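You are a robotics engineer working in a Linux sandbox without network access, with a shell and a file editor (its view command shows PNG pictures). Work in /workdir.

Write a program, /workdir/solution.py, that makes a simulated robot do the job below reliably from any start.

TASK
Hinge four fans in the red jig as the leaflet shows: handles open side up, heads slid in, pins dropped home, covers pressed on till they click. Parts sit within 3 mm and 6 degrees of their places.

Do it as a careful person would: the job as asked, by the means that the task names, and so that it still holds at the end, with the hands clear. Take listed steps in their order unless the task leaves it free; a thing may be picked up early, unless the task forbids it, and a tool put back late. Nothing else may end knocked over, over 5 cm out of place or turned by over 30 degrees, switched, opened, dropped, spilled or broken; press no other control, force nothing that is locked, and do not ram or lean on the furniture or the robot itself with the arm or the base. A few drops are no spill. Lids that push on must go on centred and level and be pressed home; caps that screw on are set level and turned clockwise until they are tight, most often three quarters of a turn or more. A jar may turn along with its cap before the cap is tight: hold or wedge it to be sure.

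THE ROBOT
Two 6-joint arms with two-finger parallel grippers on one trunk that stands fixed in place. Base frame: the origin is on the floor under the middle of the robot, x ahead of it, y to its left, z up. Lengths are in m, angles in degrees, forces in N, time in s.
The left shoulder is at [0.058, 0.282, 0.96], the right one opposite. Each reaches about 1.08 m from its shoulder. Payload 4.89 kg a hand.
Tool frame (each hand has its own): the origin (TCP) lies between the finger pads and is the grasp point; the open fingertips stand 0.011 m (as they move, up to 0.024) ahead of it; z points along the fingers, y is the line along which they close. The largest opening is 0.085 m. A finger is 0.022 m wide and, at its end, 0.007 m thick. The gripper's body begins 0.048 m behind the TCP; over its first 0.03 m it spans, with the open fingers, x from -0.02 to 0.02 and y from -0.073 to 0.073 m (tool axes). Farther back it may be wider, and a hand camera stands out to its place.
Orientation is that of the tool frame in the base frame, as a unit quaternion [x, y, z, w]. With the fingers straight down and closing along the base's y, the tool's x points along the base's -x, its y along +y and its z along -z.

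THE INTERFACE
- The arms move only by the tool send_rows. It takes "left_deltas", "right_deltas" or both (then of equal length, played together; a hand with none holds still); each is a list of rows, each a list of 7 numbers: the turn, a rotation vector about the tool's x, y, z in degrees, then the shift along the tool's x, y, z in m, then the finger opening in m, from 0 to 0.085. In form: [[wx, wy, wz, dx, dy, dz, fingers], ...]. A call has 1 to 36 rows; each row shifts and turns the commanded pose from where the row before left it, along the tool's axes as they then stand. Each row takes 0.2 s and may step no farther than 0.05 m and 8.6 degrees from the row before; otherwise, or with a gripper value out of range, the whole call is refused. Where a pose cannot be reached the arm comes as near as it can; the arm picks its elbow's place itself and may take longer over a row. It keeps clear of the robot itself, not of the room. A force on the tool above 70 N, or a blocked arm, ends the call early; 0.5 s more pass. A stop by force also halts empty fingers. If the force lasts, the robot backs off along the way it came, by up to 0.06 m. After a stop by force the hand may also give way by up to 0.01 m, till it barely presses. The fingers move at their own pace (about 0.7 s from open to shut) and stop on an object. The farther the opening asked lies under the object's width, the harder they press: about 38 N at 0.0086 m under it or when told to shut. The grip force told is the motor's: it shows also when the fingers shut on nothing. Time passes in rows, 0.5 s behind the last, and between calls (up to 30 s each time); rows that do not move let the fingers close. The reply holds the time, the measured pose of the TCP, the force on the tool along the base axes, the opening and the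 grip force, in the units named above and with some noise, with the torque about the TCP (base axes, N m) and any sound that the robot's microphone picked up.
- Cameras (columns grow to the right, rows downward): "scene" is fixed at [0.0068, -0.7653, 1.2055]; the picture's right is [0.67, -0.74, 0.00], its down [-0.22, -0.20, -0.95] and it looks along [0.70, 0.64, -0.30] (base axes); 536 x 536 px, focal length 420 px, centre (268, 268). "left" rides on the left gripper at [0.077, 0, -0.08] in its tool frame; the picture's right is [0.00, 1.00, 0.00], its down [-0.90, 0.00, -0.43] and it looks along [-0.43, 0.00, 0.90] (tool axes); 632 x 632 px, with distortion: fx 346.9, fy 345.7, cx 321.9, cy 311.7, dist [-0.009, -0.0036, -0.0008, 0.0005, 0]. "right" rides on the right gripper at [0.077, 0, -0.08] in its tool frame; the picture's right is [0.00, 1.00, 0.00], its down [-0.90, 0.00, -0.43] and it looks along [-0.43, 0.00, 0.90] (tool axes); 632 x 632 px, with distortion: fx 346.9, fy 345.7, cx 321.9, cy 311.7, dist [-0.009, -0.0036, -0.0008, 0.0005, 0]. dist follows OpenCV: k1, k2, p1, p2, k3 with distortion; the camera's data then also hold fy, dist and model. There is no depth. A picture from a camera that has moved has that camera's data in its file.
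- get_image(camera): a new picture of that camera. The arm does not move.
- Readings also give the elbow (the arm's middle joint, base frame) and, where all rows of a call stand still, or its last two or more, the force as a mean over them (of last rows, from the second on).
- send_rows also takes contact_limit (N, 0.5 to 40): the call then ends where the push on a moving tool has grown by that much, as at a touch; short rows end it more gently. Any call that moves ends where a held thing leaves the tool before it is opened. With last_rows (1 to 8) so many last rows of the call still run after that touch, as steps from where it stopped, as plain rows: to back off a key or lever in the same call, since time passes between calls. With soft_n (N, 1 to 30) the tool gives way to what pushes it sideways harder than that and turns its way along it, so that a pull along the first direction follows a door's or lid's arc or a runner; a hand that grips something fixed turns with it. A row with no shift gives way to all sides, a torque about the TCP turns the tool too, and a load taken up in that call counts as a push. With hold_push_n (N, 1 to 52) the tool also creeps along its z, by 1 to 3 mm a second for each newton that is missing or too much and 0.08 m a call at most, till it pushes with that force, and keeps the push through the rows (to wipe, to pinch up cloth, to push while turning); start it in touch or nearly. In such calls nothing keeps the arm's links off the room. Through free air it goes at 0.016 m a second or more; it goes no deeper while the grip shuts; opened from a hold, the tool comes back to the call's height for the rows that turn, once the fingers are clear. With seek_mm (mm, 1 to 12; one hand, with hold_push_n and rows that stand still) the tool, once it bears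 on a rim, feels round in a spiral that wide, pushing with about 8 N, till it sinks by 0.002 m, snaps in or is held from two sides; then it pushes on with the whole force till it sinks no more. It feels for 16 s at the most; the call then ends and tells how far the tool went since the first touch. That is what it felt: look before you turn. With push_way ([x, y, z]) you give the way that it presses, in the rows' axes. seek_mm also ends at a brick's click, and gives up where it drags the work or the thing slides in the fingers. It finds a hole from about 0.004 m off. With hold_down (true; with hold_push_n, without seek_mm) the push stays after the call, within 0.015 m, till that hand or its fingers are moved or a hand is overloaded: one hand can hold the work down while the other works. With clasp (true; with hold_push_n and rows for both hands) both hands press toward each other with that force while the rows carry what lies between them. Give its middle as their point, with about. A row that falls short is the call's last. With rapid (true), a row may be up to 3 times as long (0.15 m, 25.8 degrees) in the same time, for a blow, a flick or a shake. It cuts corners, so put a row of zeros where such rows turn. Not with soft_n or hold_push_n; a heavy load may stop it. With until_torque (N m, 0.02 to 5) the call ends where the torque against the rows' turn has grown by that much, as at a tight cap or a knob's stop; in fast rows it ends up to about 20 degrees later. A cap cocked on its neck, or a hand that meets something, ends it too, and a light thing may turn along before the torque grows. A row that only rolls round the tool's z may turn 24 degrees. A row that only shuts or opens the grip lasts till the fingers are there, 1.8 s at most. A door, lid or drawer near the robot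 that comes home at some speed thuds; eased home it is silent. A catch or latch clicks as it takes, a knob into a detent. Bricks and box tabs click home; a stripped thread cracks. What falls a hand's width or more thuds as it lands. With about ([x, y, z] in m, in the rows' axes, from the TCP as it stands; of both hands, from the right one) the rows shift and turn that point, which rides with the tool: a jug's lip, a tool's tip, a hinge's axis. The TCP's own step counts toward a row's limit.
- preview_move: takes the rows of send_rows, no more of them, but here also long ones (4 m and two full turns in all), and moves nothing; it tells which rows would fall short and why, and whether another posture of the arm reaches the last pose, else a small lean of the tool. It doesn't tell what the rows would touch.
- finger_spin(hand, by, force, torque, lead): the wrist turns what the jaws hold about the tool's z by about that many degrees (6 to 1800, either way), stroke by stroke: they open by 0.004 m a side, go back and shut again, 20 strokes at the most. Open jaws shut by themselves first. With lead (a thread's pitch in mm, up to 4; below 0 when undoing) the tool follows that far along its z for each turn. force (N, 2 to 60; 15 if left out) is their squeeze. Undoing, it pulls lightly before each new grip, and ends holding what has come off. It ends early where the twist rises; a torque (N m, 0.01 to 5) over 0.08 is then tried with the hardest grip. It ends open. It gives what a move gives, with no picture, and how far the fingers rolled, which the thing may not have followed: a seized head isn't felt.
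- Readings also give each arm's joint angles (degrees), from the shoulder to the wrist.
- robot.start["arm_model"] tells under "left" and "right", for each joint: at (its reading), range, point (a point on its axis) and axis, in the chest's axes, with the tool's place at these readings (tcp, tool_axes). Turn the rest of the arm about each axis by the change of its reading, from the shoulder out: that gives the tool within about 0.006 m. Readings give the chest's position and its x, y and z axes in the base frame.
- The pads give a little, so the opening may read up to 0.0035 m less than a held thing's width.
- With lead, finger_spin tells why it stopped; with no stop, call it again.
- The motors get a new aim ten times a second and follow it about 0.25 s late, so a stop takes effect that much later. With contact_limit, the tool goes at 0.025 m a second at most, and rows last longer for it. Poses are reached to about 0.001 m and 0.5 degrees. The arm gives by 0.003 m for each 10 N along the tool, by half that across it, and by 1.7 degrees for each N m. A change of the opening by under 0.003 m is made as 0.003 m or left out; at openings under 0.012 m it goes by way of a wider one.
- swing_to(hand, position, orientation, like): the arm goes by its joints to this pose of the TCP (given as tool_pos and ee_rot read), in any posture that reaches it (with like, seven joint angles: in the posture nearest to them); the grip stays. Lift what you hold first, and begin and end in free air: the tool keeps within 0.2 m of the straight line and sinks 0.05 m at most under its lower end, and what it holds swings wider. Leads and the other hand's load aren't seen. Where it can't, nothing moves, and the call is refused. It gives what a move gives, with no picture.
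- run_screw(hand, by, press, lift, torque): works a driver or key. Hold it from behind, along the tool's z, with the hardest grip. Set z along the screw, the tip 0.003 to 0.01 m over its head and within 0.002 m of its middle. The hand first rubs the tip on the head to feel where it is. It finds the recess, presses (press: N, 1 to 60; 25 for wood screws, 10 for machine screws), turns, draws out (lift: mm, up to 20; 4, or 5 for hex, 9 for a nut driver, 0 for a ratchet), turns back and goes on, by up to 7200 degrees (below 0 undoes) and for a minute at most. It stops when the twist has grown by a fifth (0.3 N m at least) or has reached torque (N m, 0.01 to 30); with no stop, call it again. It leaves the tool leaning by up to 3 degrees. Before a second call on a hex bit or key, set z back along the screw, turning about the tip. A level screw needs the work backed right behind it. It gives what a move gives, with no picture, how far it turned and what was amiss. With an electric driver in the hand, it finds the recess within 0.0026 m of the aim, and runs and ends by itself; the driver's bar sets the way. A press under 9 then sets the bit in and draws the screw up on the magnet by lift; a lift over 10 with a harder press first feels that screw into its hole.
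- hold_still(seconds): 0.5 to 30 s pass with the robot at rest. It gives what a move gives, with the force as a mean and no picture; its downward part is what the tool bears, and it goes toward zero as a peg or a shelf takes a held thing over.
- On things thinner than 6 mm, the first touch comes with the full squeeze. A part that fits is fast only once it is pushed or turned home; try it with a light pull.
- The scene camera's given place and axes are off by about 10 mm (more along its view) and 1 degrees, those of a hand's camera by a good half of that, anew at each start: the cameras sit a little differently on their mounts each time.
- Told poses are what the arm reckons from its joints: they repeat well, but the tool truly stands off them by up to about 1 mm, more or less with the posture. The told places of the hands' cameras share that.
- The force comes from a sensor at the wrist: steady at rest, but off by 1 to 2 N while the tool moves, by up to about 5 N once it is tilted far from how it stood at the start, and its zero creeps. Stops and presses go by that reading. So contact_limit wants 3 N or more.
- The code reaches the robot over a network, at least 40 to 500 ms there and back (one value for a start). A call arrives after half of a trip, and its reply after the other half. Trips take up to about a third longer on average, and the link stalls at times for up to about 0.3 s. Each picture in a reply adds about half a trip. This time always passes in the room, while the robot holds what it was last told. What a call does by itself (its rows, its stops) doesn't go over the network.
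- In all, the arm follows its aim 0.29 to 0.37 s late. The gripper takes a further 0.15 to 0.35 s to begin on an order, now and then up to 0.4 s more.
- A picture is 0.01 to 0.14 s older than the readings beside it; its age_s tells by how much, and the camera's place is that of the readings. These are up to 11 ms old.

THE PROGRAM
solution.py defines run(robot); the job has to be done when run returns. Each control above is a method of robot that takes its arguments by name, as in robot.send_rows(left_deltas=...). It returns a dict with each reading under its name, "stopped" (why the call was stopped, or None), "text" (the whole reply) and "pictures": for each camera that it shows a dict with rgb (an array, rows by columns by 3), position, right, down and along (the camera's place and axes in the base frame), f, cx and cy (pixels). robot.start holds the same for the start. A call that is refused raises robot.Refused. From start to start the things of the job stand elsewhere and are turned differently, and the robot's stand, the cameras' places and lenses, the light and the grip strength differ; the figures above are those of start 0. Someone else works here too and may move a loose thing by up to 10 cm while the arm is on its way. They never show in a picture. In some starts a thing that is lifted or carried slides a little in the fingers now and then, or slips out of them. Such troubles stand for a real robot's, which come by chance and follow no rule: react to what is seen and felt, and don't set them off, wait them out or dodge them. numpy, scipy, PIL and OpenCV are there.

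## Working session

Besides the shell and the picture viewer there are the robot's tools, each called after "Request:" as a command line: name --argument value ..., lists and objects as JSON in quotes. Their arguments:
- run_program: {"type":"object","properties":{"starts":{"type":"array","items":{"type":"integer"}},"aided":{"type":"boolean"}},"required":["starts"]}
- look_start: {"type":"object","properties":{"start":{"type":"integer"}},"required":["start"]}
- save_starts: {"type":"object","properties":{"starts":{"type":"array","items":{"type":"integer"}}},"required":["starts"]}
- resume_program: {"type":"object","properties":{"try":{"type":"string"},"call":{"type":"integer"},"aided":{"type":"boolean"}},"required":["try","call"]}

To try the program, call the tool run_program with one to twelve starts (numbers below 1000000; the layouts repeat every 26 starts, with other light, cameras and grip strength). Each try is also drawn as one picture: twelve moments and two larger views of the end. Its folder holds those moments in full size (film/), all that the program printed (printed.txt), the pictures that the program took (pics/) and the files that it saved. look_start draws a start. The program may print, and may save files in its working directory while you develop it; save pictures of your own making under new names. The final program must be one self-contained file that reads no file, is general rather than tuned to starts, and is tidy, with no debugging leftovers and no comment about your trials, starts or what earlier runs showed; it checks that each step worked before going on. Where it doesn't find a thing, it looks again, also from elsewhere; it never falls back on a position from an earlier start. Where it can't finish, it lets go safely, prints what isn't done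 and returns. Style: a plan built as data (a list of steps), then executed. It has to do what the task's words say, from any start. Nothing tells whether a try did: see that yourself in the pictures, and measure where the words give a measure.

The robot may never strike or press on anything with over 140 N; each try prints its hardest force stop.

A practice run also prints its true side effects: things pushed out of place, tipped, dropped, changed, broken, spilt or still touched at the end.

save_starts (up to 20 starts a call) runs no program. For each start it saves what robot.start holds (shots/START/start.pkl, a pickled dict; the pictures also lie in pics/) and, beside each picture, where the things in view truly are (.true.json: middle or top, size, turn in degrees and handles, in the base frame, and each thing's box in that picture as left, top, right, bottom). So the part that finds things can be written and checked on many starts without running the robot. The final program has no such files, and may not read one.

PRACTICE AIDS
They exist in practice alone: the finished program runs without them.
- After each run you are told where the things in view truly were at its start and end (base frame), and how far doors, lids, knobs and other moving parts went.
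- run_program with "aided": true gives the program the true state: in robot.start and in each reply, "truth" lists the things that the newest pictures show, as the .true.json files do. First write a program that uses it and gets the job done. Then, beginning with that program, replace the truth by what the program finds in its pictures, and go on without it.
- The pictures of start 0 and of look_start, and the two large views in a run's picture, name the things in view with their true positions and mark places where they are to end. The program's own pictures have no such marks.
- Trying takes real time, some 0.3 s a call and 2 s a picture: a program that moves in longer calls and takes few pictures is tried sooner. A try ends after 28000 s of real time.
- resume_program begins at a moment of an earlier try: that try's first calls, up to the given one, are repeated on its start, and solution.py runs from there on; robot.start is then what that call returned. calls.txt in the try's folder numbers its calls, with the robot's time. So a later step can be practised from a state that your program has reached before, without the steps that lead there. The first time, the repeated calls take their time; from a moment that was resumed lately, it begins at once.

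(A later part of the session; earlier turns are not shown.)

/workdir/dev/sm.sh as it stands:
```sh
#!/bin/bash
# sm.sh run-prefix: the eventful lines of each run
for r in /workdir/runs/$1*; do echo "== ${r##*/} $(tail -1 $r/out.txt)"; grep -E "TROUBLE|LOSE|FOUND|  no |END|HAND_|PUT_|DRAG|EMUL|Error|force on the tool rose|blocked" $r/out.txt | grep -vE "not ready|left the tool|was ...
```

```bash
cd /workdir; W=110 N=32 dev/sm.sh 025
```

```text
== 025_start1 [799 2252] RESULT 28 of 32
62 DROP handle
79 LOSE handle None [ 67.8 281.5 0.3 -0. 0. 28.7] is not where it was (0.11, 695)
79 FOUND handle v27-31 [ 61. 220. 15.] [142.6 330.3 0.4 -0. 0. 28.3]
79 FOUND handle v27-31 [ 61. 220. 15.] [ 90.2 218.5 0.3 0. 0.1 -5.2]
105 DROP handle
119 FOUND handle v38-42 [ 0. 86. 15.] [ 2.3 158.1 25.8 0.6 -27.7 -91.3]
142 END ('spot', (8.7)) [ 20. 287. 0. 0. 0. 90.]
143 DROP handle
158 FOUND handle v49-53 [ 77. 379. 15.] [ 83.6 400.3 0.2 0. 0. -156.9]
165 END ('spot', (8.2)) [ 20. 260. 0. 0. 0. 90.]
191 END ('spot', (7.4)) [ 20. 260. 0. 0. 0. 90.]
192 DROP handle
206 FOUND handle v63-67 [111. 293. 15.] [148.7 303.2 0.2 0.1 -0.2 177.1]
213 END ('spot', (7.4)) [ 20. 260. 0. 0. 0. 90.]
243 DROP head
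245 PUT_DOWN
258 no head v77-81 [ -96. -197. 15.] 
268 no head v82-86 [ -50. -250. 15.] 
278 no head v87-91 [-50. 0. 15.] 
288 FOUND head v92-96 [ 200. -250. 15.] [ 94.8 -119. 42.6 -77.1 -18.5 54.5]
295 END ('spot', (16.4)) [ 47. 368. 28. 0. -24.4 0. ]
297 TROUBLE the right arm was held up: None
298 PUT_DOWN
300 right STOP stopped in row 5 (right hand): the arm was blocked (forearm on something outside) at [ 42.3 341
315 FOUND head v99-103 [ 41. 377. 15.] [ 43.1 363.3 28.5 -0.5 -17.8 -6.1]
357 DROP head
371 FOUND head v114-118 [ 126. -233. 15.] [ 144.9 -267.9 33.4 1.8 -0.9 0.9]
409 DROP pin
424 FOUND pin v129-133 [-85. 13. 15.] [ -76.2 -4.2 3.6 -0. -87.1 -143. ]
454 DROP pin
469 FOUND pin v140-144 [-86. -0. 15.] [-68.9 56.7 2.9 0. -87.7 -88.3]
471 LOSE pin None [-68.9 56.7 2.9 0. -87.7 -88.3] is not where it was (0.36, 50)
== 025_start10 [1094 2965] RESULT 30 of 32
63 DROP handle
65 PUT_DOWN
79 FOUND handle v27-31 [ -99. -186. 15.] [ -94.3 -118.4 14.8 -6.2 14.7 -93.7]
104 DROP handle
120 FOUND handle v38-42 [-39. 158. 15.] [-16.2 190.8 16.5 -4.5 17.1 74.7]
145 DROP handle
159 FOUND handle v49-53 [ 36. 253. 15.] [104.6 283.6 0.1 0.1 -0.1 45.4]
180 END ('spot', (7.4)) [ 20. 260. 0. 0. 0. 90.]
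269 DROP pin
284 FOUND pin v82-86 [-125. 31. 15.] [-125.1 30.3 37.8 3.2 2.2 0.1]
312 DROP pin
327 FOUND pin v93-97 [ 1. 0. 15.] [-21.3 -5. 9.4 -0. -87.3 170.9]
336 END ('spot', (17.4)) [-115. 98. 3.5 0. -87. -60. ]
370 DROP pin
385 FOUND pin v107-111 [ 41. -30. 15.] [ 53.3 -8.4 9. 0. -87.6 168.9]
385 DRAG plan ('right', ([32.7, -1.5, 35.5, 0. , 0. , 60. ]), ([-14., 6., 0.])) 1.3
389 LOSE pin None [ 39.5 -2.7 9. 0. -87.6 168.9] had to be drawn into the open (0.94, 495)
399 FOUND pin v112-116 [24. 0. 15.] [ 39.1 -2.5 9.1 0. -87.5 168.7]
408 END ('spot', (17.7)) [-115. 98. 3.5 0. -87. -60. ]
461 DROP cover
479 FOUND cover v130-134 [-46. 229. 15.] [-70.1 229. 16.6 2.1 -0.1 11.3]
513 DROP cover
531 FOUND cover v141-145 [-53. 264. 15.] [-78.9 281.9 17. -3.5 0. 6.4]
603 LOSE cover 135.0 [ -1. 135. 57.1 0. 1.2 -0.5] does not go home (0.95, 44)
617 FOUND cover v158-162 [ -1. 135. 15.] [ -3. 134.9 57. -1.7 -0.1 -0. ]
626 DROP cover
641 no cover v165-169 [ -0. 111. 15.] 
651 no cover v170-174 [-50. 0. 15.] 
662 FOUND cover v175-179 [-50. 250. 15.] [ 2.9 312.8 6.1 -4.5 0.1 -45.6]
679 LOSE cover None [ -4.6 138.1 57.1 0.1 -0. 5.9] does not lie in its seat (0.79, 28)
679 TROUBLE the cover does not lie in its seat
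692 no cover v184-188 [ -5. 138. 15.] 
== 025_start11 [993 2780] RESULT 28 of 32
81 DROP handle
98 FOUND handle v31-35 [-43. -12. 15.] [-78.1 19.8 -0.2 -0.1 0.1 89.2]
131 LOSE handle None [ 215.2 449.2 0.1 -0.1 0.1 -141.2] is not where it was (0.06, 119)
141 FOUND handle v45-49 [215. 449. 15.] [156.9 511.5 -0.8 -0. 0. 175.5]
148 END ('spot', (7.6)) [ 47. 260. 0. 0. 0. -120.]
161 DROP handle
175 FOUND handle v55-59 [ 0. 230. 15.] [ 27.3 251.1 -0.2 -0.2 0.1 -110.5]
200 DROP head
214 FOUND head v66-70 [ 121. -138. 15.] [ 179.6 -222.6 28.4 -0.3 0.1 43.4]
238 DROP head
240 PUT_DOWN
254 FOUND head v77-81 [ 145. -220. 15.] [ 132.8 -194. 36. 37.2 0.1 -1.9]
310 DROP pin
327 FOUND pin v96-100 [-85. 102. 15.] [-84.4 54.8 33.3 -5.3 5.2 -0.5]
393 DROP pin
408 FOUND pin v113-117 [-106. -68. 15.] [-107.1 -68.5 37.1 0.6 1.4 0. ]
454 DROP cover
469 no cover v128-132 [-0. 13. 15.] 
479 no cover v133-137 [-50. 0. 15.] 
489 no cover v138-142 [200. 0. 15.] 
501 no cover v143-147 [-50. 250. 15.] 
513 no cover v148-152 [ -50. -250. 15.] 
526 no cover v153-157 [200. 250. 15.] 
538 no cover v158-162 [ 200. -250. 15.] 
547 no cover v163-166 [-50. 500. 15.] 
558 no cover v167-171 [ -50. -500. 15.] 
570 no cover v172-176 [200. 500. 15.] 
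581 no cover v177-181 [ 200. -500. 15.] 
591 DROP cover
609 FOUND cover v184-188 [ -7. 234. 15.] [ -8.9 237.4 6.8 2.2 3.1 83.6]
609 no cover v184-188 [ -7. 234. 15.] 
609 DRAG plan ('left', ([ -2.1, 209.6, 33.8, 0. , 0. , 0. ]), ([18., 24., 0.])) 1.2
== 025_start9 [696 1943] RESULT 24 of 32
55 LOSE handle None [ 79.7 219.2 -0.2 -0.1 -0. 3.8] is not where it was (0.11, 128)
67 FOUND handle v26-30 [ 80. 219. 15.] [ 34.2 207.1 -0.1 -0.1 -0. 5. ]
92 DROP handle
108 FOUND handle v37-41 [ 4. 234. 15.] [ 20.1 252.5 -0.2 -0. -0. 54.8]
170 DROP head
184 FOUND head v55-59 [ 76. -255. 15.] [ 75.7 -258.5 33. -0.2 0.4 -3.2]
238 DROP head
240 PUT_DOWN
254 FOUND head v74-78 [-102. -140. 15.] [ -99.9 -138.5 28.2 -179.2 54.7 170.1]
262 END ('meeting', (25.8)) [-20. 220. 165. -51.2 -14.1 3.3]
262 HAND_OVER
273 END ('spot', (8.8)) [ 20. 287. 28. -0. -24.4 30. ]
308 DROP pin
323 FOUND pin v91-95 [-34. 171. 15.] [ -74.8 202.4 2.6 -0. -87.9 -108.7]
380 DROP pin
395 FOUND pin v106-110 [-17. -0. 15.] [ -30.8 2.6 9.6 0. -87.1 -175.8]
403 END ('spot', (17.5)) [-115. 98. 3.5 -0. -87. 60. ]
438 DROP pin
453 FOUND pin v120-124 [ 45. -45. 15.] [ 30.1 18.9 9.1 -0. -87.5 -60.8]
453 DRAG plan ('right', ([24.7, 7.4, 37.2, 0. , 0. , 90. ]), ([-14., -6., 0.])) 1.2
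457 LOSE pin None [ 16.2 13.2 9.1 -0. -87.5 -60.8] had to be drawn into the open (0.79, 216)
467 FOUND pin v125-129 [24. -1. 15.] [ 28.7 18.2 9. 0. -87.6 -59.9]
467 DRAG plan ('right', ([23.4, 6.7, 37.1, 0. , 0. , 90. ]), ([-14., -5., 0.])) 1.2
471 LOSE pin None [ 14.4 13.7 9. 0. -87.6 -59.9] had to be drawn into the open (0.72, 263)
481 FOUND pin v130-134 [22. -0. 15.] [ 28.3 17.5 9.6 0. -87.1 -59.9]
481 DRAG plan ('right', ([22.9, 6. , 37.7, 0. , 0. , 90. ]), ([-14., -5., 0.])) 1.2
485 LOSE pin None [ 14. 13. 9.6 0. -87.1 -59.9] had to be drawn into the open (0.72, 258)
495 FOUND pin v135-139 [22. -1. 15.] [ 27.3 17.2 9. -0. -87.6 -61.4]
495 DRAG plan ('right', ([26.2, 4.5, 37.1, 0. , 0. , 60. ]), ([-15., -3., 0.])) 1.2
499 LOSE pin None [ 12.6 13.9 9. -0. -87.6 -61.4] had to be drawn into the open (0.76, 251)
509 FOUND pin v140-144 [20. -0. 15.] [ 30. 21.5 9.6 0. -87.1 -73.6]
517 DROP pin
```

```bash
cd /workdir; W=125 N=100 dev/sm.sh 025_start1/ | tail -n +34 | head -24; echo; W=125 N=100 dev/sm.sh 025_start9 | tail -n +34 | head -30;  echo; W=125 N=100 dev/sm.sh 025_start10 | tail -n +34 | head -22; echo; W=125 N=100 dev/sm.sh 025_start11 | tail -n +34 | head -16
```

```text
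532 FOUND pin v147-151 [-85. -18. 15.] [-80.2 -35.5 2.1 180. -58.1 2. ]
532 DRAG plan ('right', ([-114.6, -42.3, 45.9, 0. , 0. , 0. ]), ([ 3., -80., 0.])) 1.3
536 LOSE pin None [ -76.8 -115.4 2.1 180. -58.1 2. ] had to be drawn into the open (0.89, 450)
546 FOUND pin v152-156 [ -90. -116. 15.] [ -69.4 -142.1 2.6 0. -88. 85.6]
546 DRAG plan ('right', ([ -79.7, -134.8, 30.7, 0. , 0. , 0. ]), ([-27., -14., 0.])) 1.1
550 LOSE pin None [ -96.1 -155.9 2.6 0. -88. 85.6] had to be drawn into the open (0.85, 423)
560 FOUND pin v157-161 [ -95. -140. 15.] [ -68.3 -153.4 2.8 -0. -87.8 89.1]
568 LOSE pin None [ -68. -153.4 2.9 0.6 -87.5 89.2] did not come between the fingers (0.48, 50)
578 no pin v163-167 [ -68. -137. 15.] 
588 FOUND pin v168-172 [-112. -125. 15.] [ -68.7 -122.9 3.1 -0. -87.5 -88.9]
594 LOSE pin None [ -67.7 -126.6 3.1 -0.2 -87.4 -84.9] did not come between the fingers (0.42, 50)
604 FOUND pin v174-178 [ -66. -143. 15.] [ -68.2 -110.2 2.6 0. -87.9 -88.3]
604 DRAG plan ('right', ([ -81.3, -104.8, 28.8, 15. , 0. , -90. ]), ([-27., -14., 0.])) 1.2
609 LOSE pin None [ -94.8 -124. 2.6 0. -87.9 -88.3] had to be drawn into the open (0.88, 468)
619 FOUND pin v179-183 [ -94. -140. 15.] [ -68.1 -119.6 2.6 0. -87.9 -91.6]
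627 LOSE pin None [ -68.1 -120.5 2.6 -0.3 -87.8 -91.5] did not come between the fingers (0.46, 50)
637 FOUND pin v185-189 [ -69. -136. 15.] [ -68.5 -139.4 3. -0. -87.6 88.1]
637 DRAG plan ('right', ([ -78.9, -136.7, 31.1, 0. , 0. , 0. ]), ([-20., -22., 0.])) 1.1
641 LOSE pin None [ -88.8 -161.5 3. -0. -87.6 88.1] had to be drawn into the open (0.91, 389)
651 FOUND pin v190-194 [ -88. -146. 15.] [ -68.7 -152.6 2.8 0. -87.7 88. ]
651 TROUBLE no loose pin is within reach

703 no cover v189-193 [-50. 250. 15.] 
715 FOUND cover v194-198 [-50. 0. 15.] [ -2.9 155.6 53.3 153.5 -1.3 5.9]
724 LOSE cover None [ -4.8 155.1 53.1 153.5 -1.3 6.5] did not come between the fingers (0.74, 27)
737 no cover v200-204 [ -5. 156. 15.] 
748 no cover v205-209 [-50. 250. 15.] 
759 no cover v210-214 [-50. 0. 15.] 
771 no cover v215-219 [200. 250. 15.] 
783 FOUND cover v220-224 [200. 0. 15.] [ 0.5 145.5 54.1 -2.7 -1.5 -1.3]
785 TROUBLE the cover has moved
785 DRAG plan ('right', ([ 40.4, 159.3, 81.1, 15. , 0. , -30. ]), ([-9., 29., 0.])) 1.1
789 LOSE cover None [-14.2 178.6 54. -2.7 -1.5 -0.3] had to be drawn into the open (0.71, 28)
799 no cover v226-230 [-14. 178. 15.] 
810 no cover v231-235 [-50. 250. 15.] 
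821 no cover v236-240 [-50. 0. 15.] 
832 no cover v241-245 [200. 250. 15.] 
843 FOUND cover v246-250 [200. 0. 15.] [ 0.7 145.4 53.6 0.7 -1.5 -1.3]
843 DRAG plan ('right', ([-13.3, 160.3, 79.3, 0. , 0. , 0. ]), ([-30., 40., 0.])) 1.1
847 LOSE cover None [-29.7 185. 53.6 0.7 -1.5 -1.3] had to be drawn into the open (0.71, 28)
857 no cover v251-255 [-30. 185. 15.] 
869 FOUND cover v256-260 [-50. 250. 15.] [ 1.4 45.2 60. 15.6 -0.4 -0.1]
915 TROUBLE the cover does not go in
916 PUT_DOWN

613 LOSE cover None [ 9.4 261.2 6.8 2.2 3.1 83.6] had to be drawn into the open (0.99, 153)
623 FOUND cover v189-193 [ 9. 261. 15.] [ -6.3 243.2 6. 0.4 -0. 84.2]
623 no cover v189-193 [ 9. 261. 15.] 
631 END ('spot', (15.0)) [ 47. 260. 6. 0. 0. 60.]
704 LOSE cover None [ 4.1 47.4 57.9 0. -0.8 -0.3] does not lie in its seat (0.62, 29)
704 TROUBLE the cover does not lie in its seat
718 FOUND cover v209-213 [ 4. 47. 15.] [-1.6 46.6 62.7 -0.6 -0.2 -0.1]
718 no cover v209-213 [ 4. 47. 15.] 
743 LOSE cover 45.0 [ 0.8 44.5 58.6 0. -1.4 1.3] does not go home (0.97, 30)
753 FOUND cover v218-222 [ 1. 44. 15.] [ 0.1 45. 62.8 0.2 -0.2 1. ]
753 no cover v218-222 [ 1. 44. 15.] 
770 LOSE cover None [ 4. 45.1 57.5 0.2 -0.4 0. ] does not lie in its seat (0.97, 29)
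770 TROUBLE the cover does not lie in its seat
780 FOUND cover v227-231 [ 4. 45. 15.] [-0.2 45.2 62.8 0.3 -0.2 -0.2]
780 no cover v227-231 [ 4. 45. 15.] 
805 LOSE cover 45.0 [ 0.8 45.5 58.6 -0. -1.6 0.3] does not go home (1.0, 30)tail: cannot open '/workdir/runs/025_start1/calls.txt/out.txt' for reading: Not a directory
grep: /workdir/runs/025_start1/calls.txt/out.txt: Not a directory
tail: cannot open '/workdir/runs/025_start1/film/out.txt' for reading: No such file or directory
grep: /workdir/runs/025_start1/film/out.txt: No such file or directory
tail: cannot open '/workdir/runs/025_start1/film.png/out.txt' for reading: Not a directory
grep: /workdir/runs/025_start1/film.png/out.txt: Not a directory
tail: cannot open '/workdir/runs/025_start1/out.txt/out.txt' for reading: Not a directory
grep: /workdir/runs/025_start1/out.txt/out.txt: Not a directory
tail: cannot open '/workdir/runs/025_start1/pics/out.txt' for reading: No such file or directory
grep: /workdir/runs/025_start1/pics/out.txt: No such file or directory
tail: cannot open '/workdir/runs/025_start1/printed.txt/out.txt' for reading: Not a directory
grep: /workdir/runs/025_start1/printed.txt/out.txt: Not a directory
tail: cannot open '/workdir/runs/025_start1/solution.py/out.txt' for reading: Not a directory
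grep: /workdir/runs/025_start1/solution.py/out.txt: Not a directory
tail: cannot open '/workdir/runs/025_start1/views.pkl/out.txt' for reading: Not a directory
grep: /workdir/runs/025_start1/views.pkl/out.txt: Not a directory
```

```bash
cd /workdir; ls; wc -l src/*; cat build.sh; cat dev/mk.sh; cat dev/sm.sh dev/lg.sh; ls runs* tries* 2>/dev/null | tail -40
```

```text
__pycache__
build.sh
dev
pics
runs
shots
solution.py
src
src_019
src_021
src_v1
start0
   181 src/a_geometry.py
   213 src/b_shapes.py
   202 src/c_vision.py
   210 src/d_arm.py
   100 src/dev_common.py
    31 src/dev_drop.py
    14 src/dev_gather.py
   287 src/e_parts.py
   179 src/f_find.py
   202 src/g_moves.py
   429 src/h_job.py
    35 src/i_run.py
  2083 total
#!/bin/bash
# build.sh [dev files...]: the program's parts, then any development hooks
cd /workdir; cat src/[a-z]_*.py > solution.py; cp solution.py dev/lib.py
for f in "$@"; do cat src/dev_$f.py >> solution.py; done
python3 -m py_compile solution.py && wc -l solution.py
#!/bin/bash
# mk.sh salt handle head pin cover: a development build with that many emulated drops
cd /workdir; ./build.sh common drop; echo "_SALT = $1; _DROPS = dict(handle=$2, head=$3, pin=$4, cover=$5)" >> solution.py
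#!/bin/bash
# sm.sh run-prefix: the eventful lines of each run
for r in /workdir/runs/$1*; do echo "== ${r##*/} $(tail -1 $r/out.txt)"; grep -E "TROUBLE|LOSE|FOUND|  no |END|HAND_|PUT_|DRAG|EMUL|Error|force on the tool rose|blocked" $r/out.txt | grep -vE "not ready|left the tool|was let go|lies in the lane|come up with|^.*TROUBLE the .* (between|drawn|not where|go home)" | sed 's/  */ /g; s/np.float64//g; s/array//g; s/^\[\([0-9]*\) [0-9]*\]/\1/; s/EMULATED //' | uniq | cut -c1-${W:-130} | head -${N:-40}; done
#!/bin/bash
# lg.sh run from to: the log between two calls
awk -F'[][ ]' -v a=$2 -v b=$3 '$2>=a && $2<=b' /workdir/runs/$1/out.txt | sed 's/  */ /g; s/^\[\([0-9]*\) [0-9]*\]/\1/; s/stopped in row [0-9]* ([a-z]* hand): //; s/np.float64//g' | grep -v "not ready\|lies in the lane" | cut -c1-${W:-150} | head -${N:-40}
017_start15
017_start16
017_start17
017_start18
017_start19
017_start20
017_start21
017_start22
017_start23
017_start24
017_start25
018_start24
019_start0
019_start3
019_start4
019_start6
019_start7
019_start8
020_start1
020_start14
020_start15
020_start2
021_start0
021_start3
021_start4
021_start5
022_start0
022_start4
022_start5
022_start6
023_start0
023_start5
023_start6
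024_start3
024_start7
024_start8
025_start1
025_start10
025_start11
025_start9
```

```bash
cd /workdir; cat src/a_geometry.py src/b_shapes.py src/c_vision.py
```

```text
"""Hinge four fans in the red jig: handles in, heads slid on, pins dropped, covers pressed on.

Lengths are in millimetres and angles in degrees; a pose is a 4 x 4 matrix. Once the jig is
found, everything is reckoned in its frame: z up from the bench, x away from the robot.
"""
from collections import Counter, namedtuple
from contextlib import suppress
from dataclasses import dataclass
from functools import cache, cached_property
from itertools import product

import cv2
import numpy as np
from scipy.ndimage import uniform_filter
from scipy.optimize import least_squares
from scipy.spatial.transform import Rotation


class Trouble(Exception):
    """A step did not work."""


# ---------------------------------------------------------------------------- geometry

X, Y, Z = np.eye(3)
NONE, ORIGIN = np.zeros(3), np.eye(4)
DOWN = np.diag([-1.0, 1.0, -1.0, 1.0])


def frame(position=NONE, rotvec=NONE):
    """The pose with this position and rotation vector."""
    pose = np.eye(4)
    pose[:3, :3] = cv2.Rodrigues(np.radians(np.array(rotvec, float)))[0]
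    pose[:3, 3] = position
    return pose


def shift(x=0.0, y=0.0, z=0.0):
    return frame((x, y, z))


def turn(axis, angle):
    return frame(NONE, axis * angle)


def frames(twists):
    """A stack of poses from rows of position and rotation vector."""
    poses = np.tile(ORIGIN, (len(twists), 1, 1))
    poses[:, :3, :3] = Rotation.from_rotvec(twists[:, 3:], degrees=True).as_matrix()
    poses[:, :3, 3] = twists[:, :3]
    return poses


def grid(x=(0,), y=(0,), z=(0,), roll=(0,), pitch=(0,), yaw=(0,)):
    """Moves: all combinations of the given values along and about x, y and z."""
    return frames(np.array(list(product(x, y, z, roll, pitch, yaw)), float))


def span(reach, step):
    return np.arange(-reach, reach + 1e-6, step)


def inverse(pose):
    return np.linalg.inv(pose)


def apply(pose, points):
    """Points carried by a pose, or by each of a stack of poses."""
    moved = np.asarray(points, float) @ np.swapaxes(pose[..., :3, :3], -1, -2)
    return moved + (pose[:, None, :3, 3] if pose.ndim == 3 else pose[:3, 3])


def twist(pose):
    """Position and rotation vector of a pose, as six numbers."""
    return np.r_[pose[:3, 3], Rotation.from_matrix(pose[:3, :3]).as_rotvec(degrees=True)]


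def apart(a, b):
    """Distance and angle between two poses."""
    step = twist(inverse(a) @ b)
    return np.linalg.norm(step[:3]), np.linalg.norm(step[3:])


def sits(pose, seat, distance, angle):
    """Whether a pose is within this distance and angle of another."""
    off = apart(pose, seat)
    return off[0] < distance and off[1] < angle


def unit(vectors):
    return vectors / np.maximum(np.linalg.norm(vectors, axis=-1, keepdims=True), 1e-9)


def wrap(angle):
    return (angle + 180.0) % 360.0 - 180.0


def heading(pose):
    return np.degrees(np.arctan2(pose[..., 1, 0], pose[..., 0, 0]))


def leaning(tool):
    """The angle of the fingers from straight down."""
    return np.degrees(np.arccos(np.clip(-tool[..., 2, 2], -1, 1)))


def pointing(yaw=0.0, tilt=0.0):
    """Tool axes with the fingers down, turned by yaw and tilted to point away from the camera's side."""
    return turn(Z, yaw) @ turn(Y, -tilt) @ DOWN


def levelled(pose, point=NONE):
    """In the frame of a pose: the frame at the point whose axes are the world's."""
    level = inverse(pose)
    level[:3, 3] = point
    return level


def about(point, moves):
    """The moves, made about this point instead of the origin."""
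    return shift(*point) @ moves @ shift(*-np.array(point))


def outside(gaps):
    """Distance from a box, given how far a point lies beyond each pair of its faces."""
    return np.linalg.norm(np.maximum(gaps, 0), axis=-1) + np.minimum(gaps.max(-1), 0)


class Box:
    """A box between two corners, given in the frame of a pose. Its edges along z may be rounded."""

    def __init__(self, low, high, pose=ORIGIN, radius=0.0):
        self.low, self.high = np.minimum(low, high).astype(float), np.maximum(low, high).astype(float)
        self.pose, self.back, self.radius = pose, inverse(pose), radius
        self.corners = apply(pose, list(product(*zip(self.low, self.high))))

    def moved(self, pose, margin=0.0):
        return Box(self.low - margin, self.high + margin, pose @ self.pose, self.radius)

    def lattice(self, step=14.0):
        """Points spread evenly over and through the box."""
        counts = np.ceil((self.high - self.low) / step).astype(int) + 1
        points = np.array(list(product(*map(np.linspace, self.low, self.high, counts))))
        inset = self.radius * (X + Y)
        core = np.clip(points, self.low + inset, self.high - inset)
        length = np.minimum(np.linalg.norm(points - core, axis=1, keepdims=True), self.radius)
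        return apply(self.pose, core + length * unit(points - core))

    def distance(self, points):
        """Distance of points from the box, below zero inside."""
        local = apply(self.back, points)
        gaps = np.maximum(self.low - local, local - self.high)
        if self.radius:
            gaps = np.stack([outside(gaps[..., :2] + self.radius) - self.radius, gaps[..., 2]], -1)
        return outside(gaps)

    def hides(self, eye, points):
        """Which of the points lie behind the box, seen from the eye."""
        local = apply(self.back, points)
        ray = apply(self.back, eye) - local + 1e-9
        a, b = (self.low - local) / ray, (self.high - local) / ray
        enter, leave = np.minimum(a, b).max(-1), np.maximum(a, b).min(-1)
        return (leave > np.maximum(enter, 0.005)) & (enter < 1)


def room_round(points, sizes, obstacles):
    """For each row of balls, the least distance of any of them from the obstacles, up to 20."""
    flat, sizes = points.reshape(-1, 3), np.broadcast_to(sizes, points.shape[:2]).ravel()
    order = np.argsort(flat[:, 2] - sizes)
    flat, sizes, room = flat[order], sizes[order], np.full(len(order), 20.0)
    x, y, bottoms, reach = flat[:, 0].copy(), flat[:, 1].copy(), flat[:, 2] - sizes, sizes + 20
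    for box in obstacles:
        low, high = box.corners.min(0), box.corners.max(0)
        few = slice(np.searchsorted(bottoms, high[2] + 20))
        near = np.flatnonzero((y[few] > low[1] - reach[few]) & (y[few] < high[1] + reach[few]))
        near = near[(x[near] > low[0] - reach[near]) & (x[near] < high[0] + reach[near])]
        room[near] = np.minimum(room[near], box.distance(flat[near]) - sizes[near])
    room[order] = room.copy()
    return room.reshape(points.shape[:2]).min(1)


# ---------------------------------------------------------------------------- the things' shapes

FRONT, BACK, NOT_BACK, ALWAYS = (0.18, 2), (-2, -0.03), (-0.03, 2), (-2, 2)
GRAZING, NOT_END_ON = (-0.05, 0.05), (-0.96, 0.96)


class Shape:
    """What a camera sees of a thing: points on its edges, in the thing's own frame.

    Each point has the edge's direction (none on a curved face, where the edge is the
    skyline) and the way to the brighter side (none if unknown). It shows while, for each
    of its two faces, the cosine between the normal and the way to the camera is within limits.
    """

    def __init__(self, layer, solids, screens=()):
        self.layer, self.solids, self.screens = layer, list(solids), list(screens)
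        self.table = np.zeros((0, 19))

    def add(self, points, along, bright, face=NONE, limits=ALWAYS, other=NONE, other_limits=ALWAYS):
        columns = points, along, bright, face, limits, other, other_limits
        rows = np.hstack([np.broadcast_to(column, (len(points), np.shape(column)[-1])) for column in columns])
        self.table = np.vstack([self.table, rows])

    def line(self, a, b, count, *looks):
        self.add(*straight(a, b, count), *looks)

    def rim(self, points, along, face, other, pale=True):
        """An edge between two faces: a skyline while one of them shows, a crease while both do."""
        self.add(points, along, -other * pale, other, BACK, face, NOT_BACK)
        self.add(points, along, -face * pale, face, BACK, other, FRONT)
        self.add(points, along, (face - other) * pale, face, FRONT, other, FRONT)

    def seen_from(self, eye, up):
        """Points, their edges' directions and bright sides that show from the eye, with the light from above."""
        points, along, bright, face, limits, other, other_limits = np.split(self.table, [3, 6, 9, 12, 14, 17], axis=1)
        ray, shown = unit(eye - points), np.ones(len(points), bool)
        for normal, (least, most) in ((face, limits.T), (other, other_limits.T)):
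            cosine = (ray * normal).sum(1)
            shown &= (cosine > least) & (cosine < most)
        for box in self.screens:
            shown[shown] = ~box.hides(eye, points[shown])
        along = np.where(along.any(1, keepdims=True), along, np.cross(face, ray))
        crease = (limits[:, 0] == FRONT[0]) & (other_limits[:, 0] == FRONT[0])
        bright = bright * np.where(crease, np.round(bright @ up), 1)[:, None]
        return points[shown], along[shown], bright[shown]


def straight(a, b, count):
    """Points and directions along a line."""
    a, b = np.array(a, float), np.array(b, float)
    return a + np.outer((np.arange(count) + 0.5) / count, b - a), np.tile(unit(b - a), (count, 1))


def arc(centre, radius, count, start=0.0, end=360.0, u=X, v=Y):
    """Points, directions and outward normals along an arc in the plane of u and v."""
    angle = np.radians(start + (end - start) * (np.arange(count) + 0.5) / count)[:, None]
    out = np.cos(angle) * u + np.sin(angle) * v
    return np.array(centre) + radius * out, np.cos(angle) * v - np.sin(angle) * u, out


def rounded(middle, radius, straights, start):
    """The same round a half-round end on the +x side of the middle, with straight sides back to start."""
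    x, y, z = middle
    pieces = [arc(middle, radius, 12, -90, 90)]
    for side in (1, -1):
        points, along = straight((start, y + side * radius, z), (x, y + side * radius, z), straights)
        pieces.append((points, along, np.tile(side * Y, (straights, 1))))
    return [np.vstack(piece) for piece in zip(*pieces)]


def stadium(half_length, radius, z):
    """The same round a bar with two half-round ends."""
    half = rounded((half_length - radius, 0, z), radius, 8, 0)
    return [np.vstack([piece, piece * (-1, -1, 1)]) for piece in half]


LANES = (135.0, 45.0, -45.0, -135.0)     # pocket centres along the jig's y
PLATE = Box((-65.6, -184.5, 0), (143.4, 184.5, 6))
POCKET_FLOOR, WALL_TOP = 15.0, 28.0
HANDLE_TOP, HINGE_X = 39.3, 46.0         # the handle's top face and its pin hole
LUG_HOLE = np.array([-42.5, 4.6, 8.0])   # from the middle of the head's drum
DRUM = 28.0
PIN_LENGTH = 32.0
BOLTS = [Box((x - 6, y - 6, 6), (x + 6, y + 6, 8), radius=6) for x in (-40, 30) for y in (-90, 90)]


def jig_shape():
    """Origin on the bench under the middle of the pockets, x towards the rails."""
    walls = []
    for y in LANES:
        walls += [Box((-64, y + s * 11, 0), (57, y + s * 20, WALL_TOP)) for s in (1, -1)]
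        walls += [Box((-64, y - 20, 0), (-57, y + 20, WALL_TOP)), Box((57, y - 20, 0), (61, y + 20, 22)),
                  Box((63, y + 23.5, 0), (142, y + 29.5, 16)), Box((63, y - 32.5, 0), (142, y - 38.5, 16))]
    jig = Shape('red', [PLATE] + walls, [wall.moved(ORIGIN, -0.6) for wall in walls])
    (near, right, _), (far, left, top) = PLATE.low, PLATE.high
    jig.line((near, right, top), (near, left, top), 30, X, -X, BACK)
    jig.line((far, right, top), (far, left, top), 30, -X, X, BACK)
    for s in (1, -1):
        jig.line((near, s * left, top), (far, s * left, top), 20, -s * Y, s * Y, BACK)
    for y in LANES:
        for s in (1, -1):
            for offset, z, *looks in ((20, WALL_TOP, Z, s * Y, FRONT), (20, WALL_TOP, -s * Y, s * Y, BACK),
                                      (20, top, s * Y, s * Y, FRONT), (11, 26.5, Z, -s * Y, FRONT)):
                jig.line((-57, y + s * offset, z), (57, y + s * offset, z), 10, *looks)
            jig.line((57, y + s * 13, WALL_TOP), (57, y + s * 20, WALL_TOP), 2, -X)
            inner, outer = y - 4.5 + s * 28, y - 4.5 + s * 34
            for offset, z, *looks in ((outer, 16, Z, s * Y, FRONT), (outer, top, s * Y, s * Y, FRONT),
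                                      (inner, 14.5, Z, -s * Y, FRONT), (inner, top, -s * Y, -s * Y, FRONT)):
                jig.line((63, offset, z), (142, offset, z), 6, *looks)
        for x, half, z, *looks in ((-64.1, 20, WALL_TOP, X), (-64.1, 20, top, -X, -X, FRONT),
                                   (-57, 10, 26.5, Z, X, FRONT), (61, 20, 22, -X), (61, 20, top, X, X, FRONT)):
            jig.line((x, y - half, z), (x, y + half, z), 6, *looks)
    return jig


def handle_shape():
    """Origin under its middle, x towards the fork, z to the open side."""
    fork, floor, ceiling = 35.0, 11.1, 27.5
    handle = Shape('grey', [Box((-56.5, -10.5, 0), (56.5, 10.5, HANDLE_TOP), radius=10.5)],
                   [Box((-46, -10, 0.6), (fork - 0.5, 10, 38.7)), Box((fork, -7, 0.6), (53, 7, floor - 0.6)),
                    Box((fork, -7, ceiling + 0.6), (53, 7, 38.7))])
    for z, face in ((HANDLE_TOP, Z), (0.4, -Z)):
        points, along, out = stadium(56.4, 10.5, z)
        handle.rim(points, along, face, out)
    for z, face in ((floor, Z), (ceiling, -Z)):
        points, along, out = rounded((HINGE_X, 0, z), 10.5, 2, fork)
        handle.rim(points[::2], along[::2], face, out[::2])
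    for x, heights, start in ((-46, np.linspace(4, 35, 6), 90), (46, (3, 8, 31, 36), -90)):
        for z in heights:
            points, _, out = arc((x, 0, z), 10.5, 31, start, start + 180)
            handle.add(points, NONE, -out, out, GRAZING, Z, NOT_END_ON)
    handle.add(*arc((HINGE_X, 0, HANDLE_TOP), 3.9, 16), Z, FRONT)
    for s in (1, -1):
        handle.rim(*straight((fork, s * 10.5, floor), (fork, s * 10.5, ceiling), 5), s * Y, X)
        handle.line((-50.9, s * 4.3, HANDLE_TOP), (15, s * 4.3, HANDLE_TOP), 12, s * Y, Z, FRONT)
    handle.line((-50.9, -3, HANDLE_TOP), (-50.9, 3, HANDLE_TOP), 4, -X, Z, FRONT)
    handle.line((15, -3, HANDLE_TOP), (15, 3, HANDLE_TOP), 4, X, Z, FRONT)
    return handle


def head_shape():
    """Origin in the middle of the drum, which lies along y with the grille at +y; the lug points along -x."""
    x, y, z = LUG_HOLE
    drum = Box((-DRUM, -DRUM, -27.5), (DRUM, DRUM, 27.5), turn(X, 90), DRUM)
    head = Shape('grey', [drum, Box((-50.2, y - 7.6, -z), (-20, y + 7.6, z), radius=7.5)],
                 [Box((-19, -26, -19), (19, 26, 19), turn(Y, angle)) for angle in (0, 30, 60)]
                 + [Box((-47, y - 6, 0.5 - z), (-20, y + 6, z - 0.5))])
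    for along_drum in np.linspace(-16, 16, 9):
        points, _, out = arc((0, along_drum, 0), DRUM + 0.2, 72, u=X, v=Z)
        head.add(points, NONE, -out, out, GRAZING, Y, NOT_END_ON)
    points, along, out = arc((0, 20.1, 0), DRUM + 0.2, 36, u=X, v=Z)
    head.add(points, along, -Y, out, (0.3, 2))
    for s, radius, end in ((1, 26.4, 27.6), (-1, 24.9, -26.9)):
        for rim, distance, limits in ((radius, end, (-0.7, -0.03)), (radius + 0.6, end - s, (0.1, 0.7)),
                                      (DRUM, s * 22.5, (0.7, 2)), (DRUM, s * 22.5, (-2, -0.7))):
            points, along, out = arc((0, distance, 0), rim, 36, u=X, v=Z)
            if limits[0] > 0:
                head.add(points, along, -out, s * Y, limits, out, BACK)
            else:
                head.add(points, along, -s * Y, s * Y, limits, out, NOT_BACK)
    for s in (1, -1):
        head.add(*arc((x, y, s * z), 2.5, 14), s * Z, FRONT)
        points, along, out = (piece * (-1, 1, 1) for piece in rounded((-x, y, s * z), 7.6, 5, 31))
        head.rim(points, along, s * Z, out)
    return head


def cover_shape():
    """Origin in the middle of its top face; underneath it has a rib."""
    cover = Shape('grey', [Box((-56.5, -10.3, -3), (56.5, 10.3, 0), radius=10.3), Box((-15, -3.8, -6), (15, 3.8, -3))],
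                  [Box((-50, -9, -2.2), (50, 9, -0.4))])
    for z, face in ((0.0, Z), (-2.6, -Z)):
        points, along, out = stadium(55.9, 10.2, z)
        cover.add(points, along, NONE, out, BACK, face, NOT_BACK)
    for s in (1, -1):
        for z, limits in ((-6, ALWAYS), (-3, FRONT)):
            cover.line((-14, s * 3.8, z), (14, s * 3.8, z), 7, NONE, s * Y, limits, -Z, FRONT)
            cover.line((s * 14.7, -3, z), (s * 14.7, 3, z), 2, NONE, s * X, limits, -Z, FRONT)
    return cover


def pin_shape(layer):
    """Origin in the middle of its head's top, the shank along -z. Being shiny, it has no bright side in grey."""
    pin = Shape(layer, [Box((-3.5, -3.5, -2.5), (3.5, 3.5, 0), radius=3.5),
                        Box((-2, -2, -PIN_LENGTH), (2, 2, -2.5), radius=2)], [Box((-2.3, -2.3, -2), (2.3, 2.3, -0.5))])
    pale = layer != 'grey'
    points, along, out = arc((0, 0, -0.3), 3.3, 20)
    pin.add(points, along, -out * pale, Z, FRONT, out, BACK if pale else ALWAYS)
    pin.add(points, along, -Z * pale, Z, (-2, FRONT[0]), out, (0.4, 2))
    for radius, top, bottom, count in ((3.3, -0.7, -2.2, 6), (1.9, -5, -28, 12), (1.3, -30.9, -31.1, 2)):
        for z in np.linspace(top, bottom, count):
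            points, _, out = arc((0, 0, z), radius, 63)
            pin.add(points, NONE, -out * pale, out, GRAZING, Z, NOT_END_ON)
    points, along, out = arc((0, 0, 0.5 - PIN_LENGTH), 0.9, 8)
    pin.add(points, along, Z * pale, out, (0.25, 2))
    return pin


JIG = jig_shape()
BENCH_EDGE = -175.0

# What stands about the jig and is to be left alone.
SURROUNDINGS = [
    Box((BENCH_EDGE, -2000, -40), (1500, 2000, 0)),                                 # the bench
    Box((-4, -182, 0), (8, 250, 305), shift(174, 0, 4) @ turn(Y, 30)),              # the leaflet
    Box((174, -178, 0), (370, 246, 9)),                                             # its foot
    Box((-26, 564, 0), (46, 674, 165)), Box((-14, 577, 165), (34, 684, 278)),       # the spray bottle
    Box((305, 250, 0), (390, 450, 20)), Box((415, -600, 0), (600, 600, 270)),       # boxes and cartons
    Box((165, 520, 0), (370, 770, 65)),                                             # finished fans
    Box((250, -400, 0), (440, -170, 28)),                                           # the scale
]


# ---------------------------------------------------------------------------- pictures

def fingertip(gap):
    """How far the fingertips stand ahead of the TCP at this opening."""
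    return np.sqrt(57.5 ** 2 - (gap / 2 - 5.5) ** 2) - 33.0


def finger_boxes(gap):
    """Boxes round the palm, the fingers and their links, in the tool frame."""
    inner, tip = gap / 2, fingertip(gap)
    link = shift(0, 13, -77.5) @ turn(X, -np.degrees(np.arcsin((inner - 5.5) / 57.5)))
    finger = [Box((-12, inner, tip - 38), (12, inner + 13, tip + 0.5)),
              Box((-15, inner - 1, tip - 62), (15, inner + 33, tip - 33)),
              Box((-20, -7, 0), (20, 7, 64), link),
              Box((-13, inner + 19, -95), (13, max(inner + 33, 64), tip - 44))]
    return finger + [box.moved(turn(Z, 180)) for box in finger] + [Box((-38, -38, -130), (38, 38, -63))]


def redness(rgb):
    return np.clip((rgb[..., 0] - rgb[..., 1:].max(2)) / (rgb[..., 0] + 25) * 5 - 0.6, 0, 1)


def paleness(rgb):
    """From 0 on the mat and the jig to 1 on white and grey plastic."""
    pale = cv2.GaussianBlur(rgb[..., ::2].min(2), (0, 0), 1)
    return np.clip(np.log2(np.maximum(pale, 70) / 70), 0, 1)


def thinness(rgb):
    """1 on narrow things that stand out from what is round them and are not red."""
    ratio = (cv2.GaussianBlur(rgb, (0, 0), 0.7) + 25) / (cv2.medianBlur(rgb.astype(np.uint8), 25) + np.float32(25))
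    return np.clip(np.abs(np.log(ratio)).max(2) / 0.3 - 0.2, 0, 1) * (1 - redness(rgb))


LAYERS = {'red': lambda rgb: rgb[..., 0].copy(), 'grey': lambda rgb: rgb.mean(2), 'redness': redness,
          'pale': paleness, 'thin': thinness, 'streak': lambda rgb: 40 * thinness(rgb)}


def sample(picture, pixels):
    pixels = pixels.astype(np.float32)
    return cv2.remap(picture, pixels[..., 0], pixels[..., 1], cv2.INTER_LINEAR)


class View:
    """One picture of a hand's camera."""

    def __init__(self, picture, arm):
        axes = np.column_stack([picture['right'], picture['down'], picture['along']])
        self.told = arm.placed(picture['position'], Rotation.from_matrix(axes))
        if arm.mount is None:
            arm.mount = inverse(arm.pose) @ self.told
        self.arm, self.tool, self.rgb = arm, self.told @ inverse(arm.mount), np.asarray(picture['rgb'])
        self.fingers = [box.moved(self.tool, 0.5) for box in finger_boxes(arm.width)]
        self.focal = np.array([picture['f'], picture.get('fy', picture['f'])])
        self.centre = np.array([picture['cx'], picture['cy']])
        self.lens = np.array(picture.get('dist', np.zeros(5)), float)
        self.layers = {}

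    @property
    def pose(self):
        return self.told @ self.arm.mount_error

    def project(self, points):
        pose = self.pose
        local = (points - pose[:3, 3]) @ pose[:3, :3]
        depth = np.maximum(local[..., 2], 1e-3)
        x, y = np.clip(local[..., 0] / depth, -2, 2), np.clip(local[..., 1] / depth, -2, 2)
        k1, k2, p1, p2, k3 = self.lens
        r2 = x * x + y * y
        gain = 1 + r2 * (k1 + r2 * (k2 + r2 * k3))
        bent = np.stack([x * gain + 2 * p1 * x * y + p2 * (r2 + 2 * x * x),
                         y * gain + 2 * p2 * x * y + p1 * (r2 + 2 * y * y)], -1)
        return bent * self.focal + self.centre

    def shows(self, points, screens=()):
        """Which of the points lie in the picture, with neither the fingers nor a screen before them."""
        pixels, eye = self.project(points), self.pose[:3, 3]
        shown = ((pixels > 6) & (pixels < np.array(self.rgb.shape[1::-1]) - 7)).all(-1)
        for box in self.fingers + list(screens):
            shown &= ~box.hides(eye, points)
        return shown

    def free_of(self, boxes):
        """A picture that is 1 where neither the fingers nor any of the boxes show, else 0."""
        free = np.ones(self.rgb.shape[:2], np.float32)
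        for box in self.fingers + boxes:
            points = box.lattice(box.radius / 2 or 100)
            points = points[apply(inverse(self.pose), points)[:, 2] > 1]
            if len(points):
                cv2.fillConvexPoly(free, cv2.convexHull(self.project(points).astype(np.int32)), 0.0)
        return free

    def layer(self, name):
        if name not in self.layers:
            self.layers[name] = LAYERS[name](self.rgb.astype(np.float32))
        return self.layers[name]

    def edges(self, shape, pose, screens=()):
        """The shape's edge points that show, with their pixels, normals in the picture and bright sides."""
        points, along, bright = shape.seen_from(apply(inverse(pose), self.pose[:3, 3]), pose[2, :3])
        points, along, bright = apply(pose, points), along @ pose[:3, :3].T, bright @ pose[:3, :3].T
        shown = self.shows(points, screens)
        points, along, bright = points[shown], along[shown], bright[shown]
        pixels = self.project(points)
        normals = unit(self.project(points + 0.1 * along) - pixels) @ np.array([[0.0, 1.0], [-1.0, 0.0]])
        sides = np.sign(((self.project(points + 0.1 * bright) - pixels) * normals).sum(1))
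        return points, pixels, normals, sides

    def nearest_edges(self, name, pixels, normals, sides, reach):
        """Offset and contrast of the best brightness step along each normal, and where all is glaring white."""
        steps = np.arange(-reach - 1, reach + 1.01, 0.5)
        line = pixels[:, None] + steps[:, None] * normals[:, None]
        across = (normals[:, ::-1] * (1, -1))[:, None]
        spots = [(line + k * across).astype(np.float32) for k in (-1, 0, 1)]
        profile = sum(cv2.remap(self.layer(name), s[..., 0], s[..., 1], cv2.INTER_CUBIC) for s in spots) / 3
        slope = profile[:, 2:] - profile[:, :-2]
        slope = np.where(sides[:, None] == 0, np.abs(slope), slope * sides[:, None])
        before, at, after = slope[:, :-2], slope[:, 1:-1], slope[:, 2:]
        worth = np.where((at >= before) & (at > after), np.sqrt(np.maximum(at, 0)), 0)
        worth = worth * np.exp(-0.5 * (steps[2:-2] / reach) ** 2)
        best = np.arange(len(pixels)), worth.argmax(1)
        bend = np.minimum(before[best] - 2 * at[best] + after[best], -1e-6)
        offsets = steps[2:-2][best[1]] + np.clip(0.25 * (before[best] - after[best]) / bend, -0.5, 0.5)
        return offsets, np.where(worth[best] > 0, at[best], 0), profile.min(1) > 238


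class Fit(namedtuple('Fit', 'pose score count')):
    """A pose, the share of the shape's edge points that have an edge under them, and how many points show."""

    @property
    def merit(self):
        return (self.score - 0.4) * self.count


LEAST_CONTRAST = 4.0


def fit(shape, pose, views, slack, reaches=(4, 3, 2, 1.5, 1.5), screens=(), pivot=ORIGIN):
    """Move the shape until its edges lie on those in the pictures.

    slack tells how far it may be off, along and about the axes of the pivot, a frame that rides on the shape.
    """
    start, stiffness = pose @ pivot, 1 / np.array(slack, float) ** 2
    score = count = 0
    for reach in reaches:
        axes, rows = pose @ pivot, [np.zeros((0, 9))]
        for view in views:
            points, pixels, normals, sides = view.edges(shape, pose, screens)
            if len(points):
                pull = np.stack([((view.project(points + 0.1 * axis) - pixels) * normals).sum(1) * 10
                                 for axis in axes[:3, :3].T], 1)
                rows.append(np.column_stack([pull, np.radians(np.cross(apply(inverse(axes), points), pull)),
                                             *view.nearest_edges(shape.layer, pixels, normals, sides, reach)]))
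        rows = np.vstack(rows)
        slopes, offsets, found, glare = rows[:, :6], rows[:, 6], rows[:, 7] > LEAST_CONTRAST, rows[:, 8] > 0
        drift, step = twist(inverse(start) @ axes), np.zeros(6)
        for width in (1.0, 0.5, 0.25, 0.2, 0.2):
            weights = found / (1 + ((offsets - slopes @ step) / (width * reach)) ** 2)
            step = np.linalg.solve(slopes.T @ (slopes * weights[:, None]) + np.diag(stiffness),
                                   slopes.T @ (weights * offsets) - stiffness * drift)
        pose = axes @ frame(step[:3], step[3:]) @ inverse(pivot)
        near = np.maximum(0.7, 0.3 * np.linalg.norm(slopes[:, :3], axis=1))
        hits = found & (np.abs(offsets - slopes @ step) < near)
        count = (hits | ~glare).sum()
        score = hits.sum() / max(count, 20)
    return Fit(pose, score, count)


def hunt(shape, pose, views, moves, blur=2.0, screens=()):
    """The pose after that one of the moves which lays the shape best on the pictures' edges."""
    total = np.zeros(len(moves))
    for view in views:
        points, _, normals, sides = view.edges(shape, pose, screens)
        if not len(points):
            continue
        few = slice(None, None, 1 + len(points) // 250)
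        soft = cv2.GaussianBlur(view.layer(shape.layer), (0, 0), blur)
        pixels = view.project(apply(pose @ moves, apply(inverse(pose), points[few])))
        slope = sum(sample(cv2.Sobel(soft, -1, 1 - k, k, scale=blur / 8), pixels) * normals[few, k] for k in (0, 1))
        total += np.tanh(np.where(sides[few] == 0, np.abs(slope), slope * sides[few]) / 12).sum(1)
    return pose @ moves[total.argmax()]


class Sheet:
    """A level sheet of square cells, onto which pictures are laid."""

    def __init__(self, middle, half_x, half_y, cell):
        self.cell = cell
        x, y = np.meshgrid(span(half_x, cell), span(half_y, cell))
        self.points = np.stack([x, y, 0 * x], -1) + middle

    def laid(self, view, name):
        """The layer seen from straight above, and where the picture has it."""
        pixels = view.project(self.points)
        return sample(view.layer(name), pixels), sample(view.free_of([]), pixels) > 0.99


def rotated(pattern, angle):
    middle = (np.array(pattern.shape[::-1]) - 1) / 2
    return cv2.warpAffine(pattern, cv2.getRotationMatrix2D(tuple(middle), -angle, 1), pattern.shape[::-1])
```

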